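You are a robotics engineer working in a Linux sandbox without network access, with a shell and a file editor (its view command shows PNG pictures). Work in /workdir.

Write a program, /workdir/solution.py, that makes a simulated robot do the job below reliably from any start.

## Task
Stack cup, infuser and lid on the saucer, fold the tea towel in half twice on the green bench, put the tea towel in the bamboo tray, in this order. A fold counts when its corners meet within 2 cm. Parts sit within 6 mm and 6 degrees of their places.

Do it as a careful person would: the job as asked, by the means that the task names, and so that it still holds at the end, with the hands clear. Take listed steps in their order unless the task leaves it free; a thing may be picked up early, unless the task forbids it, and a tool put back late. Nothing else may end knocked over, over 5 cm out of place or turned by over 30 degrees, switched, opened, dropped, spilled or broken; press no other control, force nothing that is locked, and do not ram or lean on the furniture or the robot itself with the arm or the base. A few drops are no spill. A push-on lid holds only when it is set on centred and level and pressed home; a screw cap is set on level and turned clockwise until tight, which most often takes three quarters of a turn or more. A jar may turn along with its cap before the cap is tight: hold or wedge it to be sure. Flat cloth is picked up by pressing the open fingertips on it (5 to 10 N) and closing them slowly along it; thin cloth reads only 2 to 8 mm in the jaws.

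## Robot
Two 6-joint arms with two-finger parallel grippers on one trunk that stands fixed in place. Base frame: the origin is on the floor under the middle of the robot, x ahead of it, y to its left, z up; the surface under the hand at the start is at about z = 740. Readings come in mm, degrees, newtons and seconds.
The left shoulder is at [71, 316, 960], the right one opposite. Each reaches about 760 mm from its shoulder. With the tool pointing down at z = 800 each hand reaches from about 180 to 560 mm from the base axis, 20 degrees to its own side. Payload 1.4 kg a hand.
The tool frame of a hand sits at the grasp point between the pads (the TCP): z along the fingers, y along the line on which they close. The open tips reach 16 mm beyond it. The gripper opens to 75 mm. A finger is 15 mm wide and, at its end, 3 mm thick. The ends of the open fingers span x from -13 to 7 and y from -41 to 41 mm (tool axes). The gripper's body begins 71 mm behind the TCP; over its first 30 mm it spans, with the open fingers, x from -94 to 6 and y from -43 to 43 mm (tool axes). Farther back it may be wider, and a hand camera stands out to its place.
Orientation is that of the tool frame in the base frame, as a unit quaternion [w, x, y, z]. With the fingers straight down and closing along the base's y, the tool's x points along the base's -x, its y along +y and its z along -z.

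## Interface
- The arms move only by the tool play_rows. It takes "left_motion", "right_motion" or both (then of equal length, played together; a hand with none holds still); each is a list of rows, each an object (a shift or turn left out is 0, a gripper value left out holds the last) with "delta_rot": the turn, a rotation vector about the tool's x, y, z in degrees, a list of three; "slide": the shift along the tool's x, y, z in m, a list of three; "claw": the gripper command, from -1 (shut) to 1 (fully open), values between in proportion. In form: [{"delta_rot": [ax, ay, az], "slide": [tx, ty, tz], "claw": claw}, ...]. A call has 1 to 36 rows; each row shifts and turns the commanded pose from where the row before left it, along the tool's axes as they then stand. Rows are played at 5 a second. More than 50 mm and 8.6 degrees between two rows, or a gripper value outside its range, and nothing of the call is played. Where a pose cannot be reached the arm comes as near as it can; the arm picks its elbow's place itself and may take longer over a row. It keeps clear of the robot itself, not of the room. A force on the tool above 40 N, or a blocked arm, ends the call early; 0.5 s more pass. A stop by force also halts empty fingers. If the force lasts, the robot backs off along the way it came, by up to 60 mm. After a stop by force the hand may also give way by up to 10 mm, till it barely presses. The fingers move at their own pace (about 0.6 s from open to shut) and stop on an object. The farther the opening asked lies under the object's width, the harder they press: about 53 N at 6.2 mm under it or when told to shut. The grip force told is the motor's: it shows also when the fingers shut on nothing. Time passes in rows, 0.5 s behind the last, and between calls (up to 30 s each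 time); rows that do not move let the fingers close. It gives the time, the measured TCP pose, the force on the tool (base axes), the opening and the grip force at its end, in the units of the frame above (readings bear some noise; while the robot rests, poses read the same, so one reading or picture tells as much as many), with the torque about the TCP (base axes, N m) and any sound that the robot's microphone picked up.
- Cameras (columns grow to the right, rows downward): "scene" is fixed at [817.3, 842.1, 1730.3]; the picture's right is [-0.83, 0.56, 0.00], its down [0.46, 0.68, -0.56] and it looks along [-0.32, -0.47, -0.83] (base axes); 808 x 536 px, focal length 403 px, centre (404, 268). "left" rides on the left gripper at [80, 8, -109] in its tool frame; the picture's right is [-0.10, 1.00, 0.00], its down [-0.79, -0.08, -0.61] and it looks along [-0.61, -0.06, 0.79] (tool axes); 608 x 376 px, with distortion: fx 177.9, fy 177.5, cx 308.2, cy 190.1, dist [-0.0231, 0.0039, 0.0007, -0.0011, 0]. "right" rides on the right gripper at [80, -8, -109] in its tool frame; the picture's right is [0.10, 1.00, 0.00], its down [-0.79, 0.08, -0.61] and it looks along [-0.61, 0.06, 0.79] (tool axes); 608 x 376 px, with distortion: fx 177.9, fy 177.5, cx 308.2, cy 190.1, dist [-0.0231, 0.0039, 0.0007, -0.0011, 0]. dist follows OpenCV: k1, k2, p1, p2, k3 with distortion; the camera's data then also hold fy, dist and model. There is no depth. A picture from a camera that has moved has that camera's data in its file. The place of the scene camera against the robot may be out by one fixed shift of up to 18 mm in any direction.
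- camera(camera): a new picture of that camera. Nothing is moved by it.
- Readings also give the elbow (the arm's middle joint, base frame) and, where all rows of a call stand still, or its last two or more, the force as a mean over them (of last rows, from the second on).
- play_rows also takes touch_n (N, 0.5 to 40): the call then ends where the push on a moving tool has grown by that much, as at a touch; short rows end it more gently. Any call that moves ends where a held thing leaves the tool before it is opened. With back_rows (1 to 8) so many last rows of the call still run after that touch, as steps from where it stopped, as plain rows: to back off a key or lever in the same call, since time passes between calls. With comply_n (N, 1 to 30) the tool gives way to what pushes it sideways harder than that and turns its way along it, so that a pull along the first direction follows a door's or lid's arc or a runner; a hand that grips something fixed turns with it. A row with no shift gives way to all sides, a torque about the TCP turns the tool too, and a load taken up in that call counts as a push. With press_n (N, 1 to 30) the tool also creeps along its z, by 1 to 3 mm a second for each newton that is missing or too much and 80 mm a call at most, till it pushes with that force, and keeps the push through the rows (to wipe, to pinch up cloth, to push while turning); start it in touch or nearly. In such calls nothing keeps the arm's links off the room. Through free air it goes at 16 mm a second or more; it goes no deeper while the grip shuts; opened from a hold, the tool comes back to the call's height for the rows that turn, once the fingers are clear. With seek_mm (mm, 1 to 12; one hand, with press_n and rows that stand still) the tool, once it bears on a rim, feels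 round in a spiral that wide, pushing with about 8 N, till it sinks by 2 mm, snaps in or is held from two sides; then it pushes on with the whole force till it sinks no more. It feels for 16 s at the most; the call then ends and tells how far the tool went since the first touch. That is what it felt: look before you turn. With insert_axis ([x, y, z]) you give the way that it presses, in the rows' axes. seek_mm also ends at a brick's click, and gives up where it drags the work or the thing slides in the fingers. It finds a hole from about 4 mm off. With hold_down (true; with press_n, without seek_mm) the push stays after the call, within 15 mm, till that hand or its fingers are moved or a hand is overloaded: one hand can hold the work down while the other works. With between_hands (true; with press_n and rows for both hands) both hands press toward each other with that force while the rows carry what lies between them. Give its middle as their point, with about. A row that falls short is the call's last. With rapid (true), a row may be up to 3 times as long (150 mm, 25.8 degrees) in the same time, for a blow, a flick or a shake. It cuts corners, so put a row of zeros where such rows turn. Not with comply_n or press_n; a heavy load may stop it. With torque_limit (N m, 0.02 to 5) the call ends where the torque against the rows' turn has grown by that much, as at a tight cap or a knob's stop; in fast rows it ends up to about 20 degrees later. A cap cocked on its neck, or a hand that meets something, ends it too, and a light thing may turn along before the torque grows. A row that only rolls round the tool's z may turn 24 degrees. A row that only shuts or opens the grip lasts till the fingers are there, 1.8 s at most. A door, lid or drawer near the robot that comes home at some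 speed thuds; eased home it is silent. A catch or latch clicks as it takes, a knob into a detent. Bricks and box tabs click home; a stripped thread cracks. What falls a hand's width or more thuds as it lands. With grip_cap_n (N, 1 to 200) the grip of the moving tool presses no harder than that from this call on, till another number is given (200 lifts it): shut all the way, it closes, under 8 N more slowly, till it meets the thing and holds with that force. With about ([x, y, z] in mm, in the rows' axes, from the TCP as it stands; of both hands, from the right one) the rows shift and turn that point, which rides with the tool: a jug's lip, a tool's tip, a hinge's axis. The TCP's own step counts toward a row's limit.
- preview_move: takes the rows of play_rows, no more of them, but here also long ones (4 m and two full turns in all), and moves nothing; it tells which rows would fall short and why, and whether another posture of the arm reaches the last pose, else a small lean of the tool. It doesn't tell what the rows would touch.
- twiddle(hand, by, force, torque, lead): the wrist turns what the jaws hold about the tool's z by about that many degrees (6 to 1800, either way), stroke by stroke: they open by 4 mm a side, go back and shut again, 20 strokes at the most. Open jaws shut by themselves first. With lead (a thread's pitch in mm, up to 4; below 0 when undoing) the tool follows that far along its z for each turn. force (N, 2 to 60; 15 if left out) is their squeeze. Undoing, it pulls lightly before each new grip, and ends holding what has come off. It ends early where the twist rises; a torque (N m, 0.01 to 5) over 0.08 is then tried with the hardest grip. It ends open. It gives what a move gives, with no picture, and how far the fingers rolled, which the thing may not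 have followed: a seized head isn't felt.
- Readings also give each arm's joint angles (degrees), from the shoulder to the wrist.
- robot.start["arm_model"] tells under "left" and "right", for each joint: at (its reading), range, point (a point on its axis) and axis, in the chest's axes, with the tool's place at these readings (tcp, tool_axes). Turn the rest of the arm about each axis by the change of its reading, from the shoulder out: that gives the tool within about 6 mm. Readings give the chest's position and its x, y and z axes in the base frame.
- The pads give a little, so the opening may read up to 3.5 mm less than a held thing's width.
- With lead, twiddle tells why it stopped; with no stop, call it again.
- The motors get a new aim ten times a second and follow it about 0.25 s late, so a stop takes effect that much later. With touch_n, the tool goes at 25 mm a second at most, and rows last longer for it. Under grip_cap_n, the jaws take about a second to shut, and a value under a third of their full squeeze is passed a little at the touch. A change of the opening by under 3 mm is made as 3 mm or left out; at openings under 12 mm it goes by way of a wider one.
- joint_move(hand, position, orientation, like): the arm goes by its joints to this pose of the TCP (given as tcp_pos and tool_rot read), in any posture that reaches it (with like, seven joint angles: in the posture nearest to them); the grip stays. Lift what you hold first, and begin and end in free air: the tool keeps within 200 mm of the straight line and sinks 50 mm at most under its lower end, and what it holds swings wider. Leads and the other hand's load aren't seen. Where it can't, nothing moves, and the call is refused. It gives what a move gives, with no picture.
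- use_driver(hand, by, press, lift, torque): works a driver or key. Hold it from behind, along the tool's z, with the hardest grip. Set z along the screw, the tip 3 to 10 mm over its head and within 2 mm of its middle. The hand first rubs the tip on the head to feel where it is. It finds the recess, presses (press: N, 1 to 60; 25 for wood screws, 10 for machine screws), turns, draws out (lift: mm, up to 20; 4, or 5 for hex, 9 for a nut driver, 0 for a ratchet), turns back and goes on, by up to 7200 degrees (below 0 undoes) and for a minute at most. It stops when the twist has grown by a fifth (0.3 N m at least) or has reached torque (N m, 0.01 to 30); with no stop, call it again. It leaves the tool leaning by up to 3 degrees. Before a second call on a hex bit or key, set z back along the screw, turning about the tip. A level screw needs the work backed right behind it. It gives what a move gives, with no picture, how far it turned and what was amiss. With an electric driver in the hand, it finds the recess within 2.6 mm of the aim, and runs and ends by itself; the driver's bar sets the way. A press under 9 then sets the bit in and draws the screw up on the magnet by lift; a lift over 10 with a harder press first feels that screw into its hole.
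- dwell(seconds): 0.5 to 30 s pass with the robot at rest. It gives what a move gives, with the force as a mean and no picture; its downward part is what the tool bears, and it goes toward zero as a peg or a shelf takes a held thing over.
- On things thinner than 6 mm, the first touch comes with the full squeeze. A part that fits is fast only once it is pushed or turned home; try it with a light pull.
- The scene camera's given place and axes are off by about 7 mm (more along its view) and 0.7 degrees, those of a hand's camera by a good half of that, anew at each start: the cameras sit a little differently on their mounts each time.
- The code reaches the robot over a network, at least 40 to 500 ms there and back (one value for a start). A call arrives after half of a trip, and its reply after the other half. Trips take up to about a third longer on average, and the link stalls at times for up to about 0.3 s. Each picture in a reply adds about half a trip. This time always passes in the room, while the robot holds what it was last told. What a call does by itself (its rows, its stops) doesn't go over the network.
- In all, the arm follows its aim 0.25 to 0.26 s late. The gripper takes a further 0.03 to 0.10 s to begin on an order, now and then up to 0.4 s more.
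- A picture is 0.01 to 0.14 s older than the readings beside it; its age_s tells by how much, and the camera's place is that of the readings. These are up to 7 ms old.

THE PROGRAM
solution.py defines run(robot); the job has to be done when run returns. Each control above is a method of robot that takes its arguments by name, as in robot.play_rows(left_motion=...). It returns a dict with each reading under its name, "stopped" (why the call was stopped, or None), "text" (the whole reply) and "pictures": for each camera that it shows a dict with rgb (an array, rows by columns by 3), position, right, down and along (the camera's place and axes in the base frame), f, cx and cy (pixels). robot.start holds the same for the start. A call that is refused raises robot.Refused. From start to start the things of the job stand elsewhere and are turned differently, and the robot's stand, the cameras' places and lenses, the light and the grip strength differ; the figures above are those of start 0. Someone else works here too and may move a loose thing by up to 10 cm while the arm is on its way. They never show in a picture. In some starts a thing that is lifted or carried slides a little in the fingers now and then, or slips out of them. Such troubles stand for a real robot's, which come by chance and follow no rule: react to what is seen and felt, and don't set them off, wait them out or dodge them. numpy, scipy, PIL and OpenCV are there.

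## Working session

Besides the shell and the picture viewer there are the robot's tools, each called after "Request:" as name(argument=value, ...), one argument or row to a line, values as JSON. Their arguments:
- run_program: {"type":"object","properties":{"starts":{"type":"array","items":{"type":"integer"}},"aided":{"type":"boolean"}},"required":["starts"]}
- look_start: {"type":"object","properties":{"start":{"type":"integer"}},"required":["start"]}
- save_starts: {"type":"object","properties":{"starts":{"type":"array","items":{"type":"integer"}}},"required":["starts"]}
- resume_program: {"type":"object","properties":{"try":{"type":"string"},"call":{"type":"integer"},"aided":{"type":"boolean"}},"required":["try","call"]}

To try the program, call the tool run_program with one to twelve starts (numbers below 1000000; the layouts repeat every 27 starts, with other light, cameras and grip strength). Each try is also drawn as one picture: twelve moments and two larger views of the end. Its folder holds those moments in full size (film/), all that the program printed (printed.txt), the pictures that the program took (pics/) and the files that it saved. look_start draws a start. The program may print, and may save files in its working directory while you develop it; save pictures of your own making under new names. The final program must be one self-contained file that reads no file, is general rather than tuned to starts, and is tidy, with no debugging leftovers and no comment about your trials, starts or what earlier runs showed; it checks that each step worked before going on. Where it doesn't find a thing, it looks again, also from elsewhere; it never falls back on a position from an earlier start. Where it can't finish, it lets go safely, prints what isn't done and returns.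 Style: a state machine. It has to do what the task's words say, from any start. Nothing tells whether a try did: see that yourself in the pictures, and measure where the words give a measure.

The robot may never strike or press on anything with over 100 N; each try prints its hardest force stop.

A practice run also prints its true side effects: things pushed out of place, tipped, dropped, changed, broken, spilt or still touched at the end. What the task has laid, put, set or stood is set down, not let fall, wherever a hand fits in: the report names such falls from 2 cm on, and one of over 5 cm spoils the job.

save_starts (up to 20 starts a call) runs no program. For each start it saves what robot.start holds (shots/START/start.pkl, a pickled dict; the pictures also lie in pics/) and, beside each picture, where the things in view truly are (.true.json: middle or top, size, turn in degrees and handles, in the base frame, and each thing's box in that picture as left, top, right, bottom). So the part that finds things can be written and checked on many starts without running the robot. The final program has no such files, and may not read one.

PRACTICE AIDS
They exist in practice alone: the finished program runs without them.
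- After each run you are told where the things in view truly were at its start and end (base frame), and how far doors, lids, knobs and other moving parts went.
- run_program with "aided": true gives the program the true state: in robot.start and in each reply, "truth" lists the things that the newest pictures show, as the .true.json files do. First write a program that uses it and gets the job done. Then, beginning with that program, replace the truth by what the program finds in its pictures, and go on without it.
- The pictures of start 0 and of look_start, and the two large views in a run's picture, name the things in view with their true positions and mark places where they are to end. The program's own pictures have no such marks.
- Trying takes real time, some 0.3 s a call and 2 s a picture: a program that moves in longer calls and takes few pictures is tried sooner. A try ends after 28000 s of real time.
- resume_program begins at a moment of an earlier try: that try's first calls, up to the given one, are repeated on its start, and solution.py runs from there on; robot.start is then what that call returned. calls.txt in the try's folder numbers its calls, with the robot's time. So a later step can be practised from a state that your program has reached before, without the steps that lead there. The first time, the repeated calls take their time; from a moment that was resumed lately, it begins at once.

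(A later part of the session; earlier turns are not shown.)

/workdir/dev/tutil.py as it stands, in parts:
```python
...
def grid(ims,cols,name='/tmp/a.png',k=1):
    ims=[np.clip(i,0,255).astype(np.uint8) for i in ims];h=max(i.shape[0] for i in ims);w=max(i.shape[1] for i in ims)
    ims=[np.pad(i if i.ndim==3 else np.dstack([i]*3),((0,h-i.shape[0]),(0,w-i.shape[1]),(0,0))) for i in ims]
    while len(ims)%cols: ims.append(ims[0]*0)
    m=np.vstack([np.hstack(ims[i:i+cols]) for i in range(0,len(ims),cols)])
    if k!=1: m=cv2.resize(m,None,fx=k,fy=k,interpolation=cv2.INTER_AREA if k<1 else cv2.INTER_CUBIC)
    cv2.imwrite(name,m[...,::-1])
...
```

```bash
cd /workdir; sed -n 296,340p src/g_towel.py; cat /tmp/p5.py; cat /tmp/g.py; cat /tmp/ed.py; cat dev/full.py; cat dev/build.py
```

```text
        if min(map(self.body.opening, HANDS)) < 0.5:
            raise Trouble("the towel has slipped from a hand")

    def release(self, way):
        body = self.body
        body.grip(HANDS, 26)
        body.step({hand: 6 * way + 25 * UP for hand in HANDS})
        self.grasps, self.crease = None, way
        self.folds += 1
        body.withdraw()

    def put_down(self):
        """Lower the hands that hold the towel, and let go of it."""
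        body, hands, self.grasps = self.body, list(self.grasps), None
        body.move({hand: [on_tips(tips(body.pose(hand)), TRAY_HEIGHT + 5, body.pose(hand).R)]
                   for hand in hands}, speed=80)
        body.grip(hands, PINCH_OPENING)

    def ledges(self, way):
        """The ledge behind each hand that holds the first crease, where it can be seen."""
        found = {}
        for hand, picture in zip(HANDS, self.look(*HANDS)):
            origin = at(tips(self.body.pose(hand)), 0) - (self.size[1] - SLACK - 30) / 2 * way
            ledge = self.ledge(picture, origin + 8 * SIDE[hand] * np.cross(way, UP), way)
            if ledge is not None:
                found[hand] = ledge
        note("ledge", *map(found.get, HANDS), *(tips(self.body.pose(hand)) for hand in HANDS))
        return found

    def lower(self, paths):
        """Let the hanging towel come to rest, and lay it down: slowly till both layers touch."""
        self.body.rest(SWING_TIME)
        for k in range(3, len(FIRST_ARC) + 2):
            self.body.lead({hand: [path[k]] for hand, path in paths.items()}, speed=40 if k < 7 else 100)
            note("station", *(tips(self.body.pose(hand)) for hand in HANDS))

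    def lay_first(self):
        """Lay the towel down folded, and draw its top layer on until the ledge shows under it.

        If the top layer's side has come down tucked under, lift the towel and lay it anew."""
        way, paths = self.plan_laying(self.first_ways())
        self.lift({hand: path[:3] for hand, path in paths.items()})
        for lifts_left in (2, 1, 0):
            self.lower(paths)
            ledges = self.ledges(way)
import sys,glob,re,numpy as np
rows=[]
for run in sys.argv[1].split(','):
  for d in sorted(glob.glob(f'/workdir/runs/{run}_*')):
    try: N=open(d+'/notes.txt').read().split('\n')
    except: continue
    led=[];n=0
    for l in N:
        w=l.split()
        if len(w)<3: continue
        if w[2]=='towel': y0=float(w[5]);top=float(w[-1]) if 'top' in l else 0
        if w[2]=='PINCHED': y1=float(w[8]);O=eval(w[4]);n+=1;t0=top;dy=y1-y0;y00=y0
        if w[2]=='ledge': led.append([eval(x) for x in w[3:5]])
        if w[2]=='easing': way=float(w[3])-90;lean=int(w[6][:-1])
        if w[2]=='!FOUND' and w[3]=='1':
            m=re.search(r'HALF (\S+) (\S+) yaw (\S+)',l)
            if m and n==1 and None not in led[0]:
                H=[eval(x) for x in m.groups()]
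                if max(H[0][1],H[1][1])<25: rows.append([(H[0][0]+H[1][0])/2,H[1][1]-H[0][1],dy,y00,*O,*led[0],len(led),way,H[2]-way,lean,t0,float(w[-1]),int(d.split('start')[-1])])
            break
names='hx pF-pN dyaw yaw0 oL oR l0 r0 n way res lean top0 top1 st'.split()
R=np.array(sorted(rows));print(*[f'{n:>5}' for n in names])
for r in R: print(*[f'{x:5.1f}' if abs(x)<100 else f'{x:5.0f}' for x in r])
for k in (0,1): print(names[k],*[f'{n}:{np.corrcoef(R[:,k],R[:,j])[0,1]:.2f}' for j,n in enumerate(names) if j!=k and abs(np.corrcoef(R[:,k],R[:,j])[0,1])>.25])
print(R.mean(0).round(1))
# g RUNS cams calls/tags cols : whole pictures (hand cams flipped), first N matches per run
import sys,glob;sys.path.insert(0,'/workdir/dev')
from tutil import *
ims=[]
for run in sys.argv[1].split(','):
    d=pickle.load(open(sorted(glob.glob(f'/workdir/runs/{run}*/data.pkl'),key=len)[0],'rb'));n=0
    for p in d['pics']:
        sel=sys.argv[3].split(',')
        if p['cam'][0] not in sys.argv[2] or not (p['tag'] in sel or str(p['call']) in sel): continue
        n+=1
        if len(sys.argv)>5 and n>int(sys.argv[5]): break
        im=np.clip(np.array(p['rgb'])*1.25,0,255).astype(np.uint8)
        im=im[::-1,::-1][30:350,90:520] if p['cam']!='scene' else im[130:450,190:620]
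        im=np.ascontiguousarray(im)
        cv2.putText(im,f"{run} {p['cam'][0]}{p['call']} {p['tag']}",(5,14),0,.45,(255,255,0),1);ims.append(im)
grid(ims,int(sys.argv[4]))
def sub(f,a,b,n=1):
    f='/workdir/'+f;s=open(f).read();assert s.count(a)==n,(f,a,s.count(a));open(f,'w').write(s.replace(a,b))
g='src/g_towel.py';h='src/h_job.py'
import sys;sys.path.insert(0,'/workdir/dev')
from core import *
import core,hooks,traceback,os
from rec import Rec
def run(robot):
    r=Rec(robot);hooks.CTX.update(rec=r,peek=['scene'] if robot.start.get('truth') else None,mute=True);job=Job(r);b=r.body=job.body;s=job.stacker;r.cap=520
    hooks.CTX['objects']=[job.body,job.stacker,job.folder]
    try:
        n=int(os.getcwd().split('start')[-1]);A=eval(open('/workdir/dev/variants.txt').read());V={**A.get('all',{}),**A.get(n,{})}
        print('VARIANT',V.pop('name',''));hooks.CTX['stop']=V.pop('STOP',None);cloth=V.pop('CLOTH',0);r.cap=V.pop('CAP',520)
        for k,v in V.items(): assert hasattr(core,k),k;setattr(core,k,v)
        if cloth:
            from tutil import shot,true_foot,NAMES
            T=shot(n%27)[1]
            for n,k in NAMES.items(): s.where[getattr(core,k)]=upright(b.calibration.bench.apply(true_foot(T,n)-T['green bench']['top']))
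            s.handle=T['infuser cup']['yaw'];s.stacked=4;job.done.add(STACKING)
            job.look_out(*LOOKOUTS[1]);job.run(job.find_towel)
        else: job.run(job.find_parts)
    except TimeoutError: print('CAP')
    except Exception: traceback.print_exc(file=sys.stdout)
    r.save()
import glob,sys,re
src=''.join(open(f).read() for f in sorted(glob.glob('/workdir/src/[a-z]_*.py')))
open('/workdir/dev/core.py','w').write(src+'\nfrom hooks import note\n')
if len(sys.argv)>1:
    import ast
    lines=src.split('\n');drop=set()
    for n in ast.walk(ast.parse(src)):
        if isinstance(n,ast.Expr) and isinstance(n.value,ast.Call) and getattr(n.value.func,'id','')=='note': drop|=set(range(n.lineno-1,n.end_lineno))
    open('/workdir/solution.py','w').write('\n'.join(l for i,l in enumerate(lines) if i not in drop))
```

```bash
cd /workdir; python3 /tmp/p5.py 145 146 147 2>&1 | cut -c1-260; diff dev/bak/src_145/g_towel.py src/g_towel.py | head -150
```

```text
   hx pF-pN  dyaw  yaw0    oL    oR    l0    r0     n   way   res  lean  top0  top1    st
 -2.5   0.0   0.5  -0.1  -1.2  -3.4   2.2   4.5   2.0 -21.0   0.8  12.0   743   753   158
 -1.0  -1.0   1.1   3.6   3.8   0.3   1.3   2.1   7.0 -15.0   1.4   0.0   743   752   145
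 -1.0   3.0   1.7  -3.1   4.1  -3.1   1.1   2.0   7.0 -27.0   1.2   0.0   743   753   143
 -0.5   0.0   0.7   2.3   3.1  -1.9   1.2   2.1   4.0 -15.0   1.3   0.0   743   751   180
 -0.5   1.0   1.7   4.8   4.9   0.3   0.3   0.5   8.0 -15.0   1.1   0.0   743   753   140
  0.0   1.0   0.9   1.4   5.4  -0.6   0.8   1.6   7.0 -15.0   1.3   0.0   743   752   152
  0.5   7.0   1.2  -1.9   4.8  -1.9  -2.5   2.1   9.0 -15.0  -0.5   0.0   743   753   181
  1.0   3.0   0.9   3.6   4.5  -1.8   0.8   2.1   5.0 -21.0   0.4   0.0   752   754   172
  1.5   1.0   0.9  -0.8   8.8  -9.1  -0.1  -2.0   9.0 -15.0   1.4   0.0   744   753   188
  1.5   2.0   0.6   7.3   1.8  -0.4   1.1   2.1   6.0 -15.0   0.7   0.0   743   753   175
  2.0   6.0   0.8  -1.7   7.3 -14.4   1.2   1.8   6.0 -21.0   0.0   0.0   743   753   136
 20.5  58.0   1.0  -1.7   1.7 -26.9  27.3  -8.4   1.0 -15.0  -6.7   0.0   743   765   163
hx pF-pN:0.98 yaw0:-0.25 oR:-0.88 l0:0.95 r0:-0.92 n:-0.52 res:-0.96 top1:0.97
pF-pN hx:0.98 yaw0:-0.34 oR:-0.87 l0:0.97 r0:-0.88 n:-0.56 res:-0.99 top1:0.98
[ 1.800e+00  6.800e+00  1.000e+00  1.100e+00  4.100e+00 -5.200e+00
  2.900e+00  9.000e-01  5.900e+00 -1.750e+01  2.000e-01  1.000e+00
  7.438e+02  7.538e+02  1.611e+02]
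6,9c6
< NEAREST_HEM, SPINE_Y = 294.0, 40.0
< PINCH_INSET = 35.0
< SLACK = 35.0
< LEDGE = 3.9
---
> PINCH_INSET, SLACK = 35.0, 35.0
10a8
> NEAREST_HEM, SPINE_Y = 294.0, 40.0
12,15c10,11
< OVERRUN = 2.6
< # How the first fold may be laid, the best first: turned, with a lean, farther out, farther right.
< FIRST_WAYS = sorted(product(range(-15, -46, -6), (0, 12, 24), (0, 25, 50, 75), (0, 25, 50)),
<                     key=lambda way: np.dot(way, (-1, 1.5, 0.3, 0.3)))
---
> LEDGE, TUCKED = 4.8, (-6.0, 7.0)
> SECOND_SKEW, LEDGE_ROLL = 0.0, 0.4
18d13
< BITE, BITE_HEIGHT, BITE_PRESS = 50.0, 4.0, 12.0
20,24c15,16
< # How the folded towel may be turned, the best first: off the tray's middle, farther back from the
< # tray, and with the left hand's yaw and tilt.
< TURN_WAYS = sorted(product((0, 20, 40, 60), range(0, 241, 40), (50, 70, 90), (20, 5)),
<                    key=lambda way: 3 * way[0] + 0.5 * way[1] + way[2] - way[3])
< TOW_HEIGHT, TOW_LEAN, TOW_END, TOW_SPEED = 60.0, 0.0, 12.0, 80.0
---
> BITE, BITE_HEIGHT, BITE_PRESS = 50.0, 4.0, 12.0
> 
26c18,19
< FIRST_ARC = ((235, 258, 0), (205, 228, 0), (187, 218, 0), (218, 213, 0), (201, 189, 0),
---
> # The first arc goes back a little once the lower layer has touched, which leaves that one flat.
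> FIRST_ARC = ((235, 258, 0), (203, 230, 0), (185, 219, 0), (220, 221, 0), (202, 193, 0),
30,33c23,37
< LEANS = sorted((0.4 * abs(about) + abs(across) + 1e-3 * (about ** 2 + across ** 2), about, across)
<                for about in range(-60, 61, 4) for across in range(-32, 33, 4))
< SKEWS = sorted((0.5 * abs(tilt) + abs(yaw), tilt, yaw) for tilt in range(0, 21, 2)
<                for yaw in range(-18, 19, 3))
---
> # Stations of the folded towel's crease: how far past the tray's side, and how high.
> TOW_ARC = ((-70, 45), (-20, 60), (30, 60), (80, 50))
> 
> # How the first fold may be laid, the best first: turned, with a lean, farther out, farther right.
> FIRST_WAYS = sorted(product(range(-15, -46, -6), (0, 12, 24), (0, 25, 50, 75), (0, 25, 50)),
>                     key=lambda way: np.dot(way, (-1, 1.5, 0.3, 0.3)))
> # How the folded towel may be turned, the best first: off the tray's middle, farther back from the
> # tray, and with the left hand's yaw and tilt.
> TURN_WAYS = sorted(product((0, 20, 40, 60), range(0, 241, 40), (50, 70, 90), (20, 5)),
>                    key=lambda way: np.dot(way, (3, 0.5, 1, -1)))
> # How a hand may depart from the axes wished for it, the least first.
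> LEANS = sorted(product(range(-60, 61, 4), range(-32, 33, 4)),
>                key=lambda lean: np.abs(lean) @ (0.4, 1) + 1e-3 * np.dot(lean, lean))
> SKEWS = sorted(product(range(0, 21, 2), range(-18, 19, 3)),
>                key=lambda skew: np.abs(skew) @ (0.5, 1))
62a67
>         self.confirmed = False
110c115
<         pictures = self.look()
---
>         pictures, was = self.look(), self.towel
112a118
>         self.confirmed = was is not None and norm(self.towel.corners - was.corners).max() < 8
119c125
<         if not self.towel.stays(pictures, 2.0):
---
>         if not (self.confirmed or self.towel.stays(pictures, 2.0)):
131c137
<         for _, about, across in LEANS:
---
>         for about, across in LEANS:
139c145
<         for _, more, skew in SKEWS:
---
>         for more, skew in SKEWS:
192c198
<     def laying(self, way, end, arc, leans):
---
>     def laying(self, way, end, yaw, arc, leans):
201c207
<             spin = rot_z(squared * wrap(heading(way) - 90 * (1 + self.folds) - self.towel.yaw))
---
>             spin = rot_z(squared * (yaw - self.towel.yaw))
217c223
<             way, (x, y, _) = towards(90 + yaw), (rectangle(self.size / 2) @ rot_z(yaw).T).max(0)
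---
>             way, (x, y, _) = towards(89 + yaw), (rectangle(self.size / 2) @ rot_z(yaw).T).max(0)
223c229
<                 yield way, end, FIRST_ARC, {"left": lean, "right": 0}
---
>                 yield way, end, yaw, FIRST_ARC, {"left": lean, "right": 0}
229c235,236
<             yield towards(180), [self.near_hem + out, y + aside, 0], SECOND_ARC, {"left": 0, "right": 0}
---
>             end = [self.near_hem + out, y + aside, 0]
>             yield towards(180 + SECOND_SKEW), end, 0, SECOND_ARC, {"left": 0, "right": 0}
236c243
<                 note("easing", heading(way), how[0], how[2], *([np.degrees(np.arcsin(-p.R[:, 2] @ way)) for p in paths[h]] for h in HANDS))
---
>                 note("easing", heading(way), how[0], how[3], *([np.degrees(np.arcsin(-p.R[:, 2] @ way)) for p in paths[h]] for h in HANDS))
251a259
>         self.towel = seen
286c294
<         self.body.lead({hand: path[:3] for hand, path in paths.items()}, speed=120)
---
>         self.body.lead(paths, speed=120)
305a314,331
>     def ledges(self, way):
>         """The ledge behind each hand that holds the first crease, where it can be seen."""
>         found = {}
>         for hand, picture in zip(HANDS, self.look(*HANDS)):
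>             origin = at(tips(self.body.pose(hand)), 0) - (self.size[1] - SLACK - 30) / 2 * way
>             ledge = self.ledge(picture, origin + 8 * SIDE[hand] * np.cross(way, UP), way)
>             if ledge is not None:
>                 found[hand] = ledge
>         note("ledge", *map(found.get, HANDS), *(tips(self.body.pose(hand)) for hand in HANDS))
>         return found
> 
>     def lower(self, paths):
>         """Let the hanging towel come to rest, and lay it down: slowly till both layers touch."""
>         self.body.rest(SWING_TIME)
>         for k in range(3, len(FIRST_ARC) + 2):
>             self.body.lead({hand: [path[k]] for hand, path in paths.items()}, speed=40 if k < 7 else 100)
>             note("station", *(tips(self.body.pose(hand)) for hand in HANDS))
> 
307,308c333,335
<         """Lay the towel down folded, and draw its top layer on until the ledge shows under it."""
<         body = self.body
---
>         """Lay the towel down folded, and draw its top layer on until the ledge shows under it.
> 
>         If the top layer's side has come down tucked under, lift the towel and lay it anew."""
310,324c337,347
<         self.lift(paths)
<         body.rest(SWING_TIME)
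<         note("!station", *(tips(body.pose(hand)) for hand in HANDS))
<         for station in zip(*(path[3:] for path in paths.values())):
<             goals = dict(zip(paths, station))
<             body.lead(direct(goals), speed=100)
<             note("!station", *(tips(body.pose(hand)) for hand in HANDS))
<         for _ in range(12):
<             ledges = {}
<             for hand, picture in zip(HANDS, self.look(*HANDS)):
<                 origin = at(tips(body.pose(hand)), 0) - (self.size[1] - SLACK - 30) / 2 * way
<                 ledges[hand] = self.ledge(picture, origin + 8 * SIDE[hand] * np.cross(way, UP), way)
<             note("ledge", *ledges.values(), *(tips(body.pose(hand)) for hand in HANDS))
<             known = [ledge for ledge in ledges.values() if ledge is not None]
<             if not known or np.mean(known) > LEDGE:
---
>         self.lift({hand: path[:3] for hand, path in paths.items()})
>         for lifts_left in (2, 1, 0):
```

```bash
cd /workdir; python3 /tmp/p5.py 146 | cut -c1-200; python3 /tmp/p5.py 147| cut -c1-200; for r in 145 146 147; do for d in runs/${r}_*; do echo -n "$d: "; grep -E "^\S+ \S+ (ledge|!TUCKED)" $d/notes.txt | head -1 | cut -c1-60 | tr '\n' ' '; grep easing $d/notes.txt | head -1 | cut -c1-70;  done; done
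```

```text
   hx pF-pN  dyaw  yaw0    oL    oR    l0    r0     n   way   res  lean  top0  top1    st
 -5.5  -7.0   1.4  -0.5   5.3  -1.9  -2.4   1.7  11.0 -33.0   1.4   0.0   752   754  78.0
 -4.0   0.0   1.1  -0.3   8.5  -6.2   1.5   3.8   5.0 -15.0   1.0  24.0   743   752  77.0
 -3.0  -2.0   1.1 -14.7   8.9  -8.5  -0.7   1.9   9.0 -15.0   0.9   0.0   752   755  76.0
 -1.0  -2.0   0.5   2.4   1.3  -2.2   0.6  -2.0   9.0 -15.0   0.7   0.0   744   752  72.0
 -1.0  -1.0   1.0  -1.7   4.6   1.2  -1.0  -3.5   9.0 -27.0   0.5   0.0   743   753  55.0
 -0.5  -1.0   0.9   3.9   6.1  -6.4  -2.0  -3.7  10.0 -33.0   0.1   0.0   743   754  69.0
 -0.5   1.0   0.9   1.3   3.4  -0.9   1.4   0.0   9.0 -15.0   1.2   0.0   743   752  60.0
  0.0  -1.0   0.8   7.2   2.3  -3.9   1.1   2.6   8.0 -15.0   0.3   0.0   744   753  67.0
  1.5   3.0   1.0   3.6   4.2  -1.7   1.1   2.4   9.0 -15.0   0.5   0.0   752   755  64.0
  2.0   2.0   1.6   3.1   3.1  -7.2  -3.6  -2.4   9.0 -33.0   0.7   0.0   744   753  58.0
  2.5   5.0   1.6  -2.5   7.1  -6.1  -1.1   1.1   9.0 -15.0   1.2   0.0   743   753  54.0
  2.5  20.0   1.8   1.9   9.2  -5.3   1.4  10.8   1.0 -15.0   1.9   0.0   752   759  57.0
hx pF-pN:0.69 dyaw:0.31 yaw0:0.37 n:-0.28 lean:-0.42 top1:0.30 st:-0.83
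pF-pN hx:0.69 dyaw:0.58 oL:0.42 l0:0.35 r0:0.70 n:-0.83 way:0.36 res:0.53 top1:0.72 st:-0.58
[-6.000e-01  1.400e+00  1.100e+00  3.000e-01  5.300e+00 -4.100e+00
 -3.000e-01  1.100e+00  8.200e+00 -2.050e+01  9.000e-01  2.000e+00
  7.462e+02  7.538e+02  6.560e+01]
   hx pF-pN  dyaw  yaw0    oL    oR    l0    r0     n   way   res  lean  top0  top1    st
 -7.0  43.0   0.9   2.5   3.3  -0.9   9.4  15.2   3.0 -16.0  -1.7   0.0   744   765  99.0
 -3.5  -2.0   1.6   6.7   9.0 -10.8   1.7   9.1   8.0 -16.0   1.2   0.0   752   754  88.0
 -3.5   3.0   1.4   1.1   2.2   1.1   5.3  10.5   9.0 -16.0  -0.1   0.0   743   754  87.0
 -3.5   3.0   1.9   1.8   8.3  -5.2   1.1   4.4  11.0 -16.0  -1.1   0.0   752   767  84.0
 -2.5   0.0   1.3  -2.1   4.8  -0.7   1.2   3.3   9.0 -16.0   0.6   0.0   743   752   100
 -2.0  -3.0   0.9  -1.6   3.6  -1.3   1.3   2.4  10.0 -22.0   1.0   0.0   743   753  82.0
  0.0   1.0   1.3  -3.4   2.6  -3.4  -3.0  -3.2   9.0 -28.0   1.2   0.0   743   754  89.0
  0.5   7.0   1.0  -0.2   4.3  -8.1   0.7   1.5   7.0 -22.0   0.1  12.0   743   755   104
  1.5   3.0   0.9   6.9   0.2  -2.6   1.1   1.5   9.0 -16.0   0.6   0.0   743   754  94.0
  2.0   3.0   1.2   1.9   4.7  -0.5  -2.2  -3.2   9.0 -16.0   0.5   0.0   752   755  57.0
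  3.0   4.0   1.1  -2.7   1.9  -2.1  -2.2  -4.1   9.0 -16.0   1.0   0.0   743   754  81.0
hx pF-pN:-0.52 dyaw:-0.26 oL:-0.40 l0:-0.83 r0:-0.91 n:0.44 res:0.62 top1:-0.54 st:-0.38
pF-pN hx:-0.52 dyaw:-0.35 l0:0.72 r0:0.58 n:-0.89 res:-0.76 top1:0.62 st:0.31
[-1.400e+00  5.600e+00  1.200e+00  1.000e+00  4.100e+00 -3.100e+00
  1.300e+00  3.400e+00  8.500e+00 -1.820e+01  3.000e-01  1.100e+00
  7.455e+02  7.561e+02  8.770e+01]
runs/145_start136: [67 59] ledge 1.24 1.84 [324.9,53.1,765.2] [562.8,-31.2,763. [46 40] easing 69.00 [454.9,40.0,0.0] {'left': 0, 'right': 0} [-6.4,0.
runs/145_start140: [66 50] ledge 0.28 0.51 [341.1,78.0,763.8] [588.2,17.3,761.9 [45 32] easing 75.00 [473.0,76.0,0.0] {'left': 0, 'right': 0} [-6.6,-0
runs/145_start143: [67 64] ledge 1.12 2.00 [325.0,69.6,762.2] [551.6,-42.7,762. [46 45] easing 63.00 [452.2,40.0,0.0] {'left': 0, 'right': 0} [-8.0,-0
runs/145_start145: [65 53] ledge 1.34 2.11 [332.4,42.2,764.1] [578.3,-22.9,763. [44 35] easing 75.00 [463.4,40.0,0.0] {'left': 0, 'right': 0} [-6.3,-0
runs/145_start152: [66 56] ledge 0.80 1.61 [321.8,43.2,764.1] [568.3,-22.3,762. [45 37] easing 75.00 [452.3,40.0,0.0] {'left': 0, 'right': 0} [-5.6,-0
runs/145_start158: [80 61] ledge 2.25 4.53 [400.8,-3.3,764.6] [639.0,-92.4,764. [59 40] easing 69.00 [530.5,-19.8,0.0] {'left': 12, 'right': 0} [-7.0,
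runs/145_start163: [66 55] ledge 27.30 -8.45 [327.5,36.4,766.5] [566.1,-16.5,76 [45 37] easing 75.00 [454.9,40.0,0.0] {'left': 0, 'right': 0} [-4.3,0.
runs/145_start172: [48 42] ledge 0.75 2.12 [355.3,55.4,763.5] [588.3,-33.4,759. [27 23] easing 69.00 [483.3,40.0,0.0] {'left': 0, 'right': 0} [-8.3,-0
runs/145_start175: [66 57] ledge 1.08 2.09 [333.5,43.5,764.1] [579.2,-23.1,763. [45 38] easing 75.00 [464.5,40.0,0.0] {'left': 0, 'right': 0} [-7.5,-0
runs/145_start180: [65 54] ledge 1.18 2.13 [322.1,24.4,764.3] [567.7,-38.4,764. [44 36] easing 75.00 [452.3,21.5,0.0] {'left': 0, 'right': 0} [-5.9,-0
runs/145_start181: [66 64] ledge -2.51 2.12 [322.9,42.2,765.5] [566.1,-20.4,761 [45 44] easing 75.00 [452.0,40.0,0.0] {'left': 0, 'right': 0} [-4.5,-0
runs/145_start188: [66 53] ledge -0.06 -2.03 [319.8,39.9,765.0] [569.1,-22.8,76 [45 36] easing 75.00 [452.3,40.0,0.0] {'left': 0, 'right': 0} [-4.7,0.
runs/146_start54: [170 198] ledge -1.10 1.09 [336.9,79.3,763.9] [583.1,21.2,75 [158 176] easing 75.00 [468.4,78.0,0.0] {'left': 0, 'right': 0} [-4.1,
runs/146_start55: [212 215] ledge -1.03 -3.49 [325.6,70.1,764.5] [552.1,-43.1, [200 194] easing 63.00 [452.2,40.0,0.0] {'left': 0, 'right': 0} [-8.5,
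runs/146_start57: [130 158] ledge 1.37 10.84 [317.1,41.1,764.0] [562.7,-18.2,7 [118 136] easing 75.00 [448.2,40.0,0.0] {'left': 0, 'right': 0} [-5.8,
runs/146_start58: [201 162] ledge -3.56 -2.42 [337.0,-19.8,764.1] [548.9,-149. [189 142] easing 57.00 [459.7,-59.2,0.0] {'left': 0, 'right': 0} [-16.
runs/146_start60: [150 144] ledge 1.36 0.02 [321.7,44.2,763.2] [567.8,-19.8,76 [138 125] easing 75.00 [452.1,40.0,0.0] {'left': 0, 'right': 0} [-5.5,
runs/146_start64: [137 172] ledge 1.13 2.43 [335.3,41.2,764.0] [573.6,-21.9,76 [125 148] easing 75.00 [462.0,40.0,0.0] {'left': 0, 'right': 0} [-6.3,
runs/146_start67: [183 185] ledge 1.06 2.57 [333.6,43.2,763.8] [578.0,-22.9,76 [171 165] easing 75.00 [463.4,40.0,0.0] {'left': 0, 'right': 0} [-7.4,
runs/146_start69: [164 144] ledge -2.05 -3.68 [329.9,81.0,764.6] [548.3,-51.2, [152 123] easing 57.00 [452.1,40.0,0.0] {'left': 0, 'right': 0} [-12.0
runs/146_start72: [156 201] ledge 0.61 -2.02 [321.3,25.7,762.7] [567.4,-39.4,7 [144 178] easing 75.00 [452.5,20.9,0.0] {'left': 0, 'right': 0} [-5.9,
runs/146_start76: [128 141] ledge -0.66 1.87 [322.0,39.0,763.4] [558.8,-19.1,7 [116 120] easing 75.00 [449.4,40.0,0.0] {'left': 0, 'right': 0} [-0.0,
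runs/146_start77: [175 207] ledge 1.49 3.77 [387.0,-25.2,763.8] [634.7,-82.4,7 [163 174] easing 75.00 [518.7,-24.8,0.0] {'left': 24, 'right': 0} [-4.
runs/146_start78: [222 209] ledge -2.41 1.66 [391.3,80.8,763.7] [597.2,-53.2,7 [210 186] easing 57.00 [512.2,40.0,0.0] {'left': 0, 'right': 0} [-10.7
runs/147_start100: [56 66] ledge 1.20 3.34 [322.3,45.6,765.6] [564.4,-21.0,761. [44 47] easing 74.00 [451.9,40.0,0.0] {'left': 0, 'right': 0} [-4.7,0.
runs/147_start104: [71 77] ledge 0.69 1.46 [404.2,-4.7,764.0] [645.2,-91.5,765. [59 49] easing 68.00 [534.7,-20.7,0.0] {'left': 12, 'right': 0} [-7.3,
runs/147_start57: [144 167] ledge -2.24 -3.19 [319.2,45.6,763.1] [562.1,-23.1, [132 145] easing 74.00 [448.3,40.0,0.0] {'left': 0, 'right': 0} [-6.1,
runs/147_start81: [57 67] ledge -2.17 -4.11 [336.0,82.4,764.8] [578.0,14.4,763 [45 44] easing 74.00 [464.7,76.8,0.0] {'left': 0, 'right': 0} [-4.5,0.
runs/147_start82: [56 56] ledge 1.33 2.36 [322.7,58.1,764.2] [559.3,-35.5,762. [44 37] easing 68.00 [452.2,40.0,0.0] {'left': 0, 'right': 0} [-6.9,-0
runs/147_start83: [55 66] ledge -1.81 None [323.5,82.6,765.4] [564.8,12.2,763. [43 45] easing 74.00 [452.2,77.3,0.0] {'left': 0, 'right': 0} [-5.3,0.
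runs/147_start84: [38 56] ledge 1.06 4.38 [320.4,45.3,764.2] [562.0,-20.6,763. [26 34] easing 74.00 [448.5,40.0,0.0] {'left': 0, 'right': 0} [-6.0,0.
runs/147_start87: [57 77] ledge 5.28 10.53 [322.6,45.6,762.9] [565.8,-24.8,763 [45 54] easing 74.00 [452.5,40.0,0.0] {'left': 0, 'right': 0} [-5.8,0.
runs/147_start88: [38 45] ledge 1.74 9.11 [318.5,80.5,764.4] [562.0,15.8,764.9 [26 23] easing 74.00 [448.7,79.1,0.0] {'left': 0, 'right': 0} [-7.6,0.
runs/147_start89: [61 57] ledge -2.96 -3.19 [325.9,71.2,762.7] [549.4,-46.7,76 [49 37] easing 62.00 [451.9,40.0,0.0] {'left': 0, 'right': 0} [-8.2,0.
runs/147_start94: [57 54] ledge 1.14 1.53 [335.6,42.9,764.4] [575.6,-24.5,760. [45 36] easing 74.00 [464.6,40.0,0.0] {'left': 0, 'right': 0} [-7.7,-0
runs/147_start99: [57 69] ledge 9.42 15.22 [323.6,26.6,764.0] [565.7,-42.1,762 [45 48] easing 74.00 [452.8,21.7,0.0] {'left': 0, 'right': 0} [-6.3,-0
```

```bash
cd /workdir; cut -c1-230 runs/147_start99/notes.txt | head -70; python3 /tmp/g.py 147_start99 lrs 55,56,57,58,92 3
```

```text
[4 2] state find_towel
[9 5] tray [399,-467] yaw 0.2 d[298,298] w[221,221]
[9 5] towel [400,-104] yaw 2.7 d[311,311] w[459,459] || err [[-1,-2],[0,-1],[0,0],[3,2]] top 752.0
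[9 5] !FOUND 0 [400,-104] yaw 2.7 d[311,311] w[459,459] || [[257,-339,741],[567,-326,741],[545,132,741],[231,115,743]] top 752.0
[10 5] state slide_towel
[10 5] slide [57.0,12.1,0.0] 24
[15 10] towel [401,-104] yaw 2.6 d[309,307] w[459,459] || err [[-1,-3],[-2,0],[0,0],[7,1]] top 752.0
[21 18] pressed [0.7,-0.1,2.5] [0.9,-0.1,1.7]
[23 21] state find_towel
[28 24] tray [398,-468] yaw 0.2 d[298,298] w[221,223]
[28 24] towel [458,-96] yaw 2.6 d[318,318] w[453,457] || err [[-1,-2],[0,0],[2,-2],[0,-2]] top 744.0
[28 24] !FOUND 0 [458,-96] yaw 2.6 d[318,318] w[453,457] || [[310,-328,741],[626,-316,741],[604,142,741],[289,125,743]] top 744.0
[29 24] state first_fold
[34 28] towel [458,-95] yaw 2.5 d[314,316] w[454,458] || err [[1,0],[-1,-1],[2,-1],[1,1]] top 744.0
[40 36] pressed [1.6,0.6,2.8] [5.5,-0.3,2.4]
[44 48] PINCHED [2.6,1.9] [3.3,-0.9] 39.23 [463,-95] yaw 3.4 d[314,318] w[415,418] || err [[0,1],[-2,1],[3,-1],[0,0]] top 757.0
[44 48] way -15 0 0 0
[45 48] easing 74.00 [452.8,21.7,0.0] {'left': 0, 'right': 0} [-6.3,-0.1,10.8,-0.1,-0.1,3.5,-0.1,-0.1,-0.1,-0.1,-0.1] [-7.8,-0.1,-0.1,-0.1,-0.1,-0.1,-0.1,-0.1,-0.1,-0.1,-0.1]
[46 54] hang [2.6,1.9]
[48 58] station [274.9,-140.3,969.3] [516.7,-206.2,972.7]
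[49 60] station [279.8,-123.0,958.9] [521.8,-189.0,957.8]
[50 62] station [272.4,-155.3,963.7] [514.8,-223.5,960.3]
[51 64] station [275.5,-140.5,930.8] [517.1,-205.5,935.4]
[52 65] station [293.3,-79.7,891.8] [536.0,-147.0,890.1]
[53 67] station [312.8,-17.4,835.2] [556.9,-83.7,834.9]
[54 68] station [320.2,13.8,791.7] [564.3,-52.3,791.4]
[55 69] station [322.7,26.3,764.0] [566.1,-42.2,763.6]
[57 69] ledge 9.42 15.22 [323.6,26.6,764.0] [565.7,-42.1,762.5]
[57 69] !TUCKED || HALF [-6,-31,1] [-5,-8,0] yaw -15.6 at [[260,-116,741],[547,-209,741]] top 776.0
[59 74] hang [2.6,1.9]
[61 79] station [276.2,-140.3,968.4] [516.4,-207.1,972.6]
[62 81] station [280.4,-122.5,957.6] [520.4,-187.5,958.5]
[63 82] station [273.0,-155.4,961.9] [513.8,-224.2,959.6]
[64 84] station [274.6,-141.4,931.8] [516.8,-204.8,934.9]
[65 86] station [294.1,-77.7,890.8] [536.6,-146.1,888.8]
[66 87] station [311.7,-17.0,836.1] [555.0,-84.7,835.9]
[67 89] station [319.4,13.1,792.6] [563.2,-54.2,788.8]
[68 90] station [323.6,26.8,764.3] [567.6,-39.2,765.2]
[70 90] ledge 12.69 14.65 [323.9,27.3,764.6] [567.4,-39.1,764.5]
[70 90] !TUCKED || HALF [-9,-34,2] [-10,1,2] yaw -18.0 at [[267,-111,741],[547,-220,741]] top 777.0
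[72 94] hang [2.6,1.9]
[74 100] station [275.6,-140.4,968.1] [515.7,-206.6,970.7]
[75 101] station [281.3,-122.7,958.7] [520.5,-188.5,958.8]
[76 103] station [272.8,-155.5,963.9] [514.3,-223.4,957.4]
[77 104] station [274.2,-140.7,932.1] [516.6,-205.6,935.8]
[78 106] station [294.7,-79.0,890.8] [536.6,-148.0,889.2]
[79 108] station [312.6,-17.0,837.3] [556.5,-82.7,835.6]
[80 109] station [320.0,13.5,791.4] [563.4,-54.4,790.4]
[81 110] station [323.5,26.3,764.6] [567.4,-40.2,764.0]
[83 110] ledge 12.07 14.90 [323.7,26.6,764.8] [567.4,-40.2,763.8]
[87 116] state find_towel
[92 119] tray [399,-467] yaw 0.3 d[298,298] w[221,221]
[92 119] towel [398,-71] yaw -13.7 d[268,260] w[217,224] || HALF [-9,-33,2] [-5,10,2] yaw -17.7 at [[267,-110,741],[546,-222,741]] top 765.0
[92 119] !FOUND 1 [398,-71] yaw -13.7 d[268,260] w[217,224] || HALF [-9,-33,2] [-5,10,2] yaw -17.7 at [[267,-110,741],[546,-222,741]] top 765.0
[93 119] state check_fold
[93 119] state find_towel
[98 122] tray [398,-467] yaw 0.4 d[295,301] w[220,222]
[98 122] towel [419,-78] yaw -13.7 d[313,307] w[218,222] || HALF [-9,-33,2] [-5,10,2] yaw -17.7 at [[267,-110,741],[546,-222,741]] top 765.0
[98 122] !FOUND 1 [419,-78] yaw -13.7 d[313,307] w[218,222] || HALF [-9,-33,2] [-5,10,2] yaw -17.7 at [[267,-110,741],[546,-222,741]] top 765.0
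[99 122] state check_fold
[99 122] state second_fold
[104 127] towel [421,-78] yaw -14.6 d[315,327] w[218,219] || HALF [-9,-33,2] [-5,10,2] yaw -17.7 at [[266,-110,741],[546,-223,741]] top 765.0
[104 127] side left -2.14 [449.9,27.6,740.0]
[104 127] side right -2.32 [392.9,-182.9,740.0]
[108 133] pressed [-0.8,-0.2,0.1] [3.0,2.8,-0.2]
[109 133] corner -1.12 [395.9,-182.0,740.2] 0.32 -0.23 12.90 10.60
[114 140] pressed [0.2,-1.2,-0.0] [3.7,2.0,0.4]
[115 140] corner -0.34 [396.1,-183.8,740.4] 0.26 -0.26 13.00 11.10
[116 142] !EMPTY 2.60 || HALF [-14,-32,2] [4,32,2] yaw -20.4 at [[276,-102,743],[535,-233,741]] top 764.0
[124 151] pressed [5.4,1.6,0.1]
```

View /tmp/a.png

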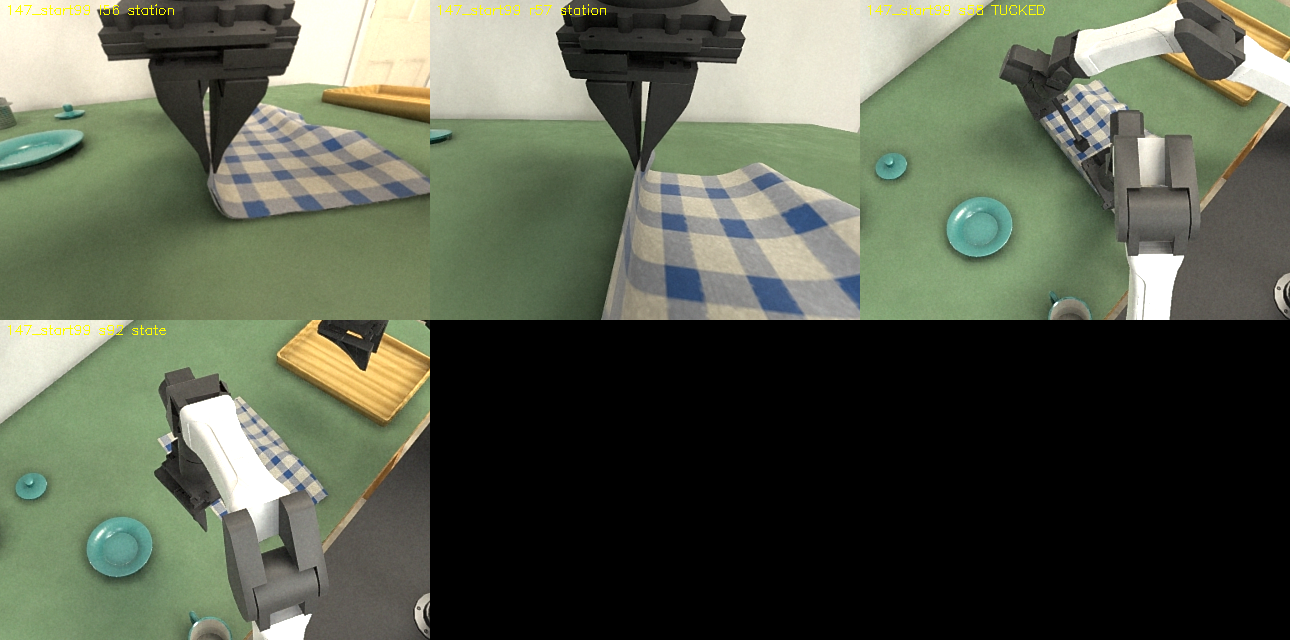

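```bash
cd /workdir; python3 /tmp/g.py 147_start99 lr 82,83,90,91,96,97,102,103 3; python3 - <<'E'
import pickle
d=pickle.load(open('/workdir/runs/147_start99/data.pkl','rb'))
print([(p['call'],p['cam'][0],p['tag']) for p in d['pics']][:60])
E
```

```text
[(3, 'l', ''), (4, 'r', ''), (7, 'l', 'state'), (8, 'r', 'state'), (9, 's', 'state'), (10, 's', 'FOUND'), (13, 'l', 'slide'), (14, 'r', 'slide'), (15, 's', 'slide'), (26, 'l', 'state'), (27, 'r', 'state'), (28, 's', 'state'), (29, 's', 'FOUND'), (32, 'l', 'state'), (33, 'r', 'state'), (34, 's', 'state'), (42, 'l', 'pressed'), (43, 'r', 'pressed'), (44, 's', 'pressed'), (56, 'l', 'station'), (57, 'r', 'station'), (58, 's', 'TUCKED'), (69, 'l', 'station'), (70, 'r', 'station'), (71, 's', 'TUCKED'), (82, 'l', 'station'), (83, 'r', 'station'), (90, 'l', 'state'), (91, 'r', 'state'), (92, 's', 'state'), (93, 's', 'FOUND'), (96, 'l', 'state'), (97, 'r', 'state'), (98, 's', 'state'), (99, 's', 'FOUND'), (102, 'l', 'state'), (103, 'r', 'state'), (104, 's', 'state'), (109, 'r', 'pressed'), (115, 'r', 'pressed'), (117, 's', 'EMPTY'), (125, 'r', 'pressed'), (127, 'l', 'corner'), (128, 'r', 'corner'), (129, 's', 'corner'), (140, 'l', 'state'), (141, 'r', 'state'), (142, 's', 'state'), (143, 's', 'FOUND')]
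```

View /tmp/a.png

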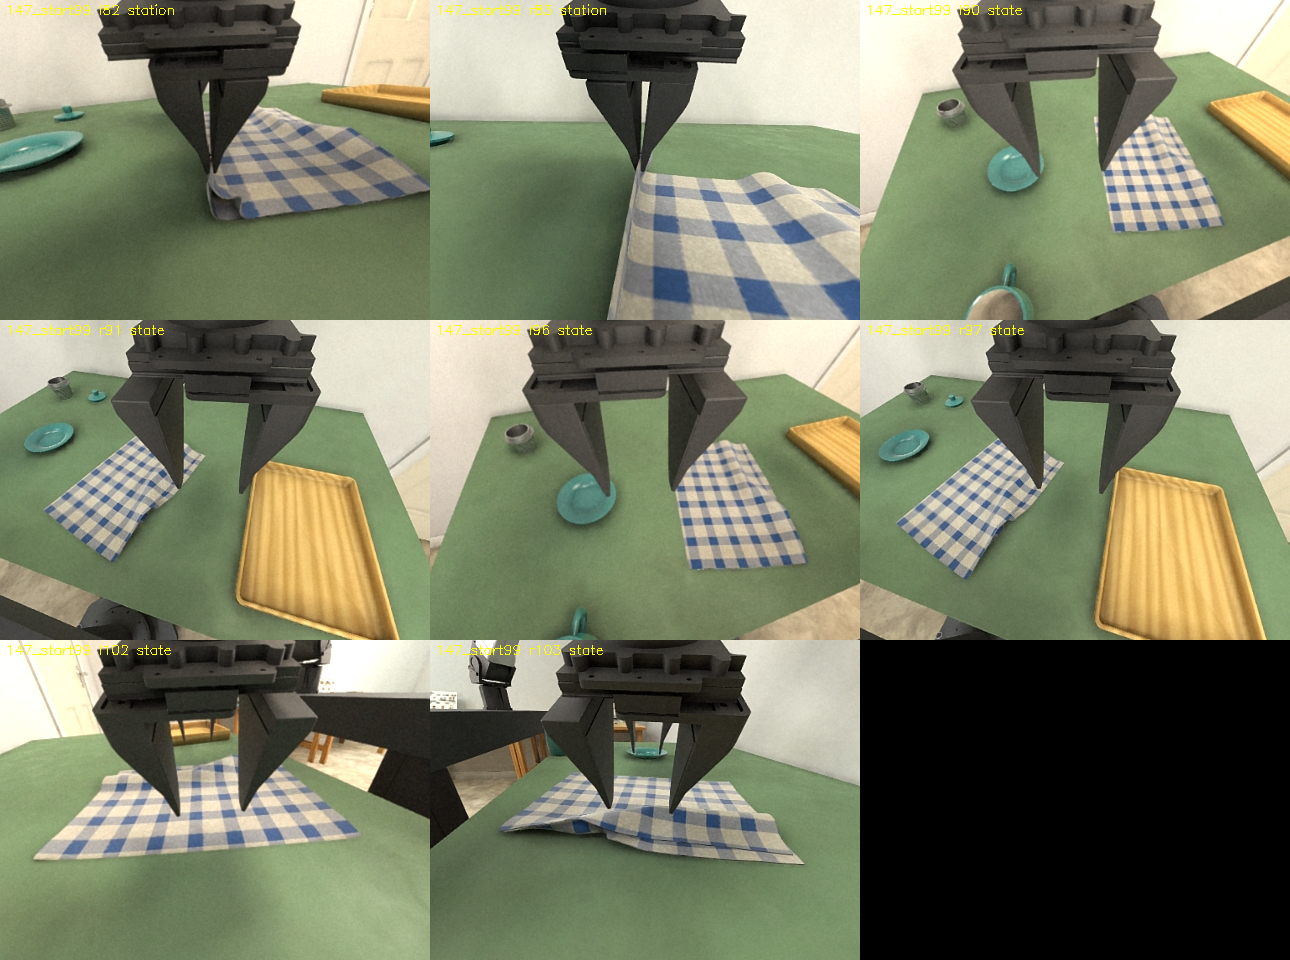

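```bash
cd /workdir; cat > /tmp/v.py <<'E'
# v RUN:call,call ... : full hand pictures (flipped), cropped to the open side
import sys,glob;sys.path.insert(0,'/workdir/dev')
from tutil import *
ims=[]
for a in sys.argv[2:]:
    run,calls=a.split(':')
    d=pickle.load(open(sorted(glob.glob(f'/workdir/runs/{run}*/data.pkl'),key=len)[0],'rb'))
    ps=[p for p in d['pics'] if p['cam']!='scene']
    if calls[0]=='s': ps=[p for p in ps if p['tag']=='station'][2*int(calls[1:]):][:2]
    else: ps=[p for p in ps if str(p['call']) in calls.split(',')]
    for p in ps:
        im=np.clip(np.array(p['rgb'])*1.25,0,255).astype(np.uint8)[::-1,::-1][110:330,270:608]
        im=cv2.resize(np.ascontiguousarray(im),None,fx=1.2,fy=1.2)
        cv2.putText(im,f"{run} {p['cam'][0]}{p['call']} {p['tag']}",(5,14),0,.45,(255,255,0),1);ims.append(im)
grid(ims,int(sys.argv[1]))
E
python3 /tmp/v.py 4 147_start99:s0 147_start87:s0 147_start88:s0 147_start84:s0 147_start100:s0 147_start81:s0; for s in 87 88 84; do grep -E "HALF" runs/147_start$s/notes.txt | head -3 | cut -c1-200; done
```

```text
[57 77] !TUCKED || HALF [1,7,2] [-2,13,2] yaw -14.6 at [[244,-125,741],[550,-208,741]] top 775.0
[70 100] !TUCKED || HALF [0,9,2] [-4,14,2] yaw -14.6 at [[243,-127,741],[549,-209,741]] top 777.0
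[116 151] towel [427,-58] yaw -16.9 d[321,325] w[229,221] || HALF [-3,6,1] [-4,9,2] yaw -16.1 at [[244,-122,741],[548,-211,741]] top 754.0
[38 45] !TUCKED || HALF [2,3,2] [-2,12,2] yaw -14.6 at [[238,-84,741],[545,-168,741]] top 778.0
[84 92] towel [421,-16] yaw -14.7 d[322,319] w[230,229] || HALF [-2,8,1] [-5,6,2] yaw -14.8 at [[240,-88,741],[547,-168,741]] top 754.0
[84 92] !FOUND 1 [421,-16] yaw -14.7 d[322,319] w[230,229] || HALF [-2,8,1] [-5,6,2] yaw -14.8 at [[240,-88,741],[547,-168,741]] top 754.0
[84 94] towel [420,-52] yaw -16.6 d[322,319] w[219,224] || HALF [-3,6,1] [-4,9,2] yaw -17.1 at [[240,-111,741],[543,-206,741]] top 767.0
[84 94] !FOUND 1 [420,-52] yaw -16.6 d[322,319] w[219,224] || HALF [-3,6,1] [-4,9,2] yaw -17.1 at [[240,-111,741],[543,-206,741]] top 767.0
[90 100] towel [420,-50] yaw -16.3 d[325,328] w[218,224] || HALF [-3,6,1] [-4,9,2] yaw -17.1 at [[240,-111,741],[543,-206,741]] top 767.0
```

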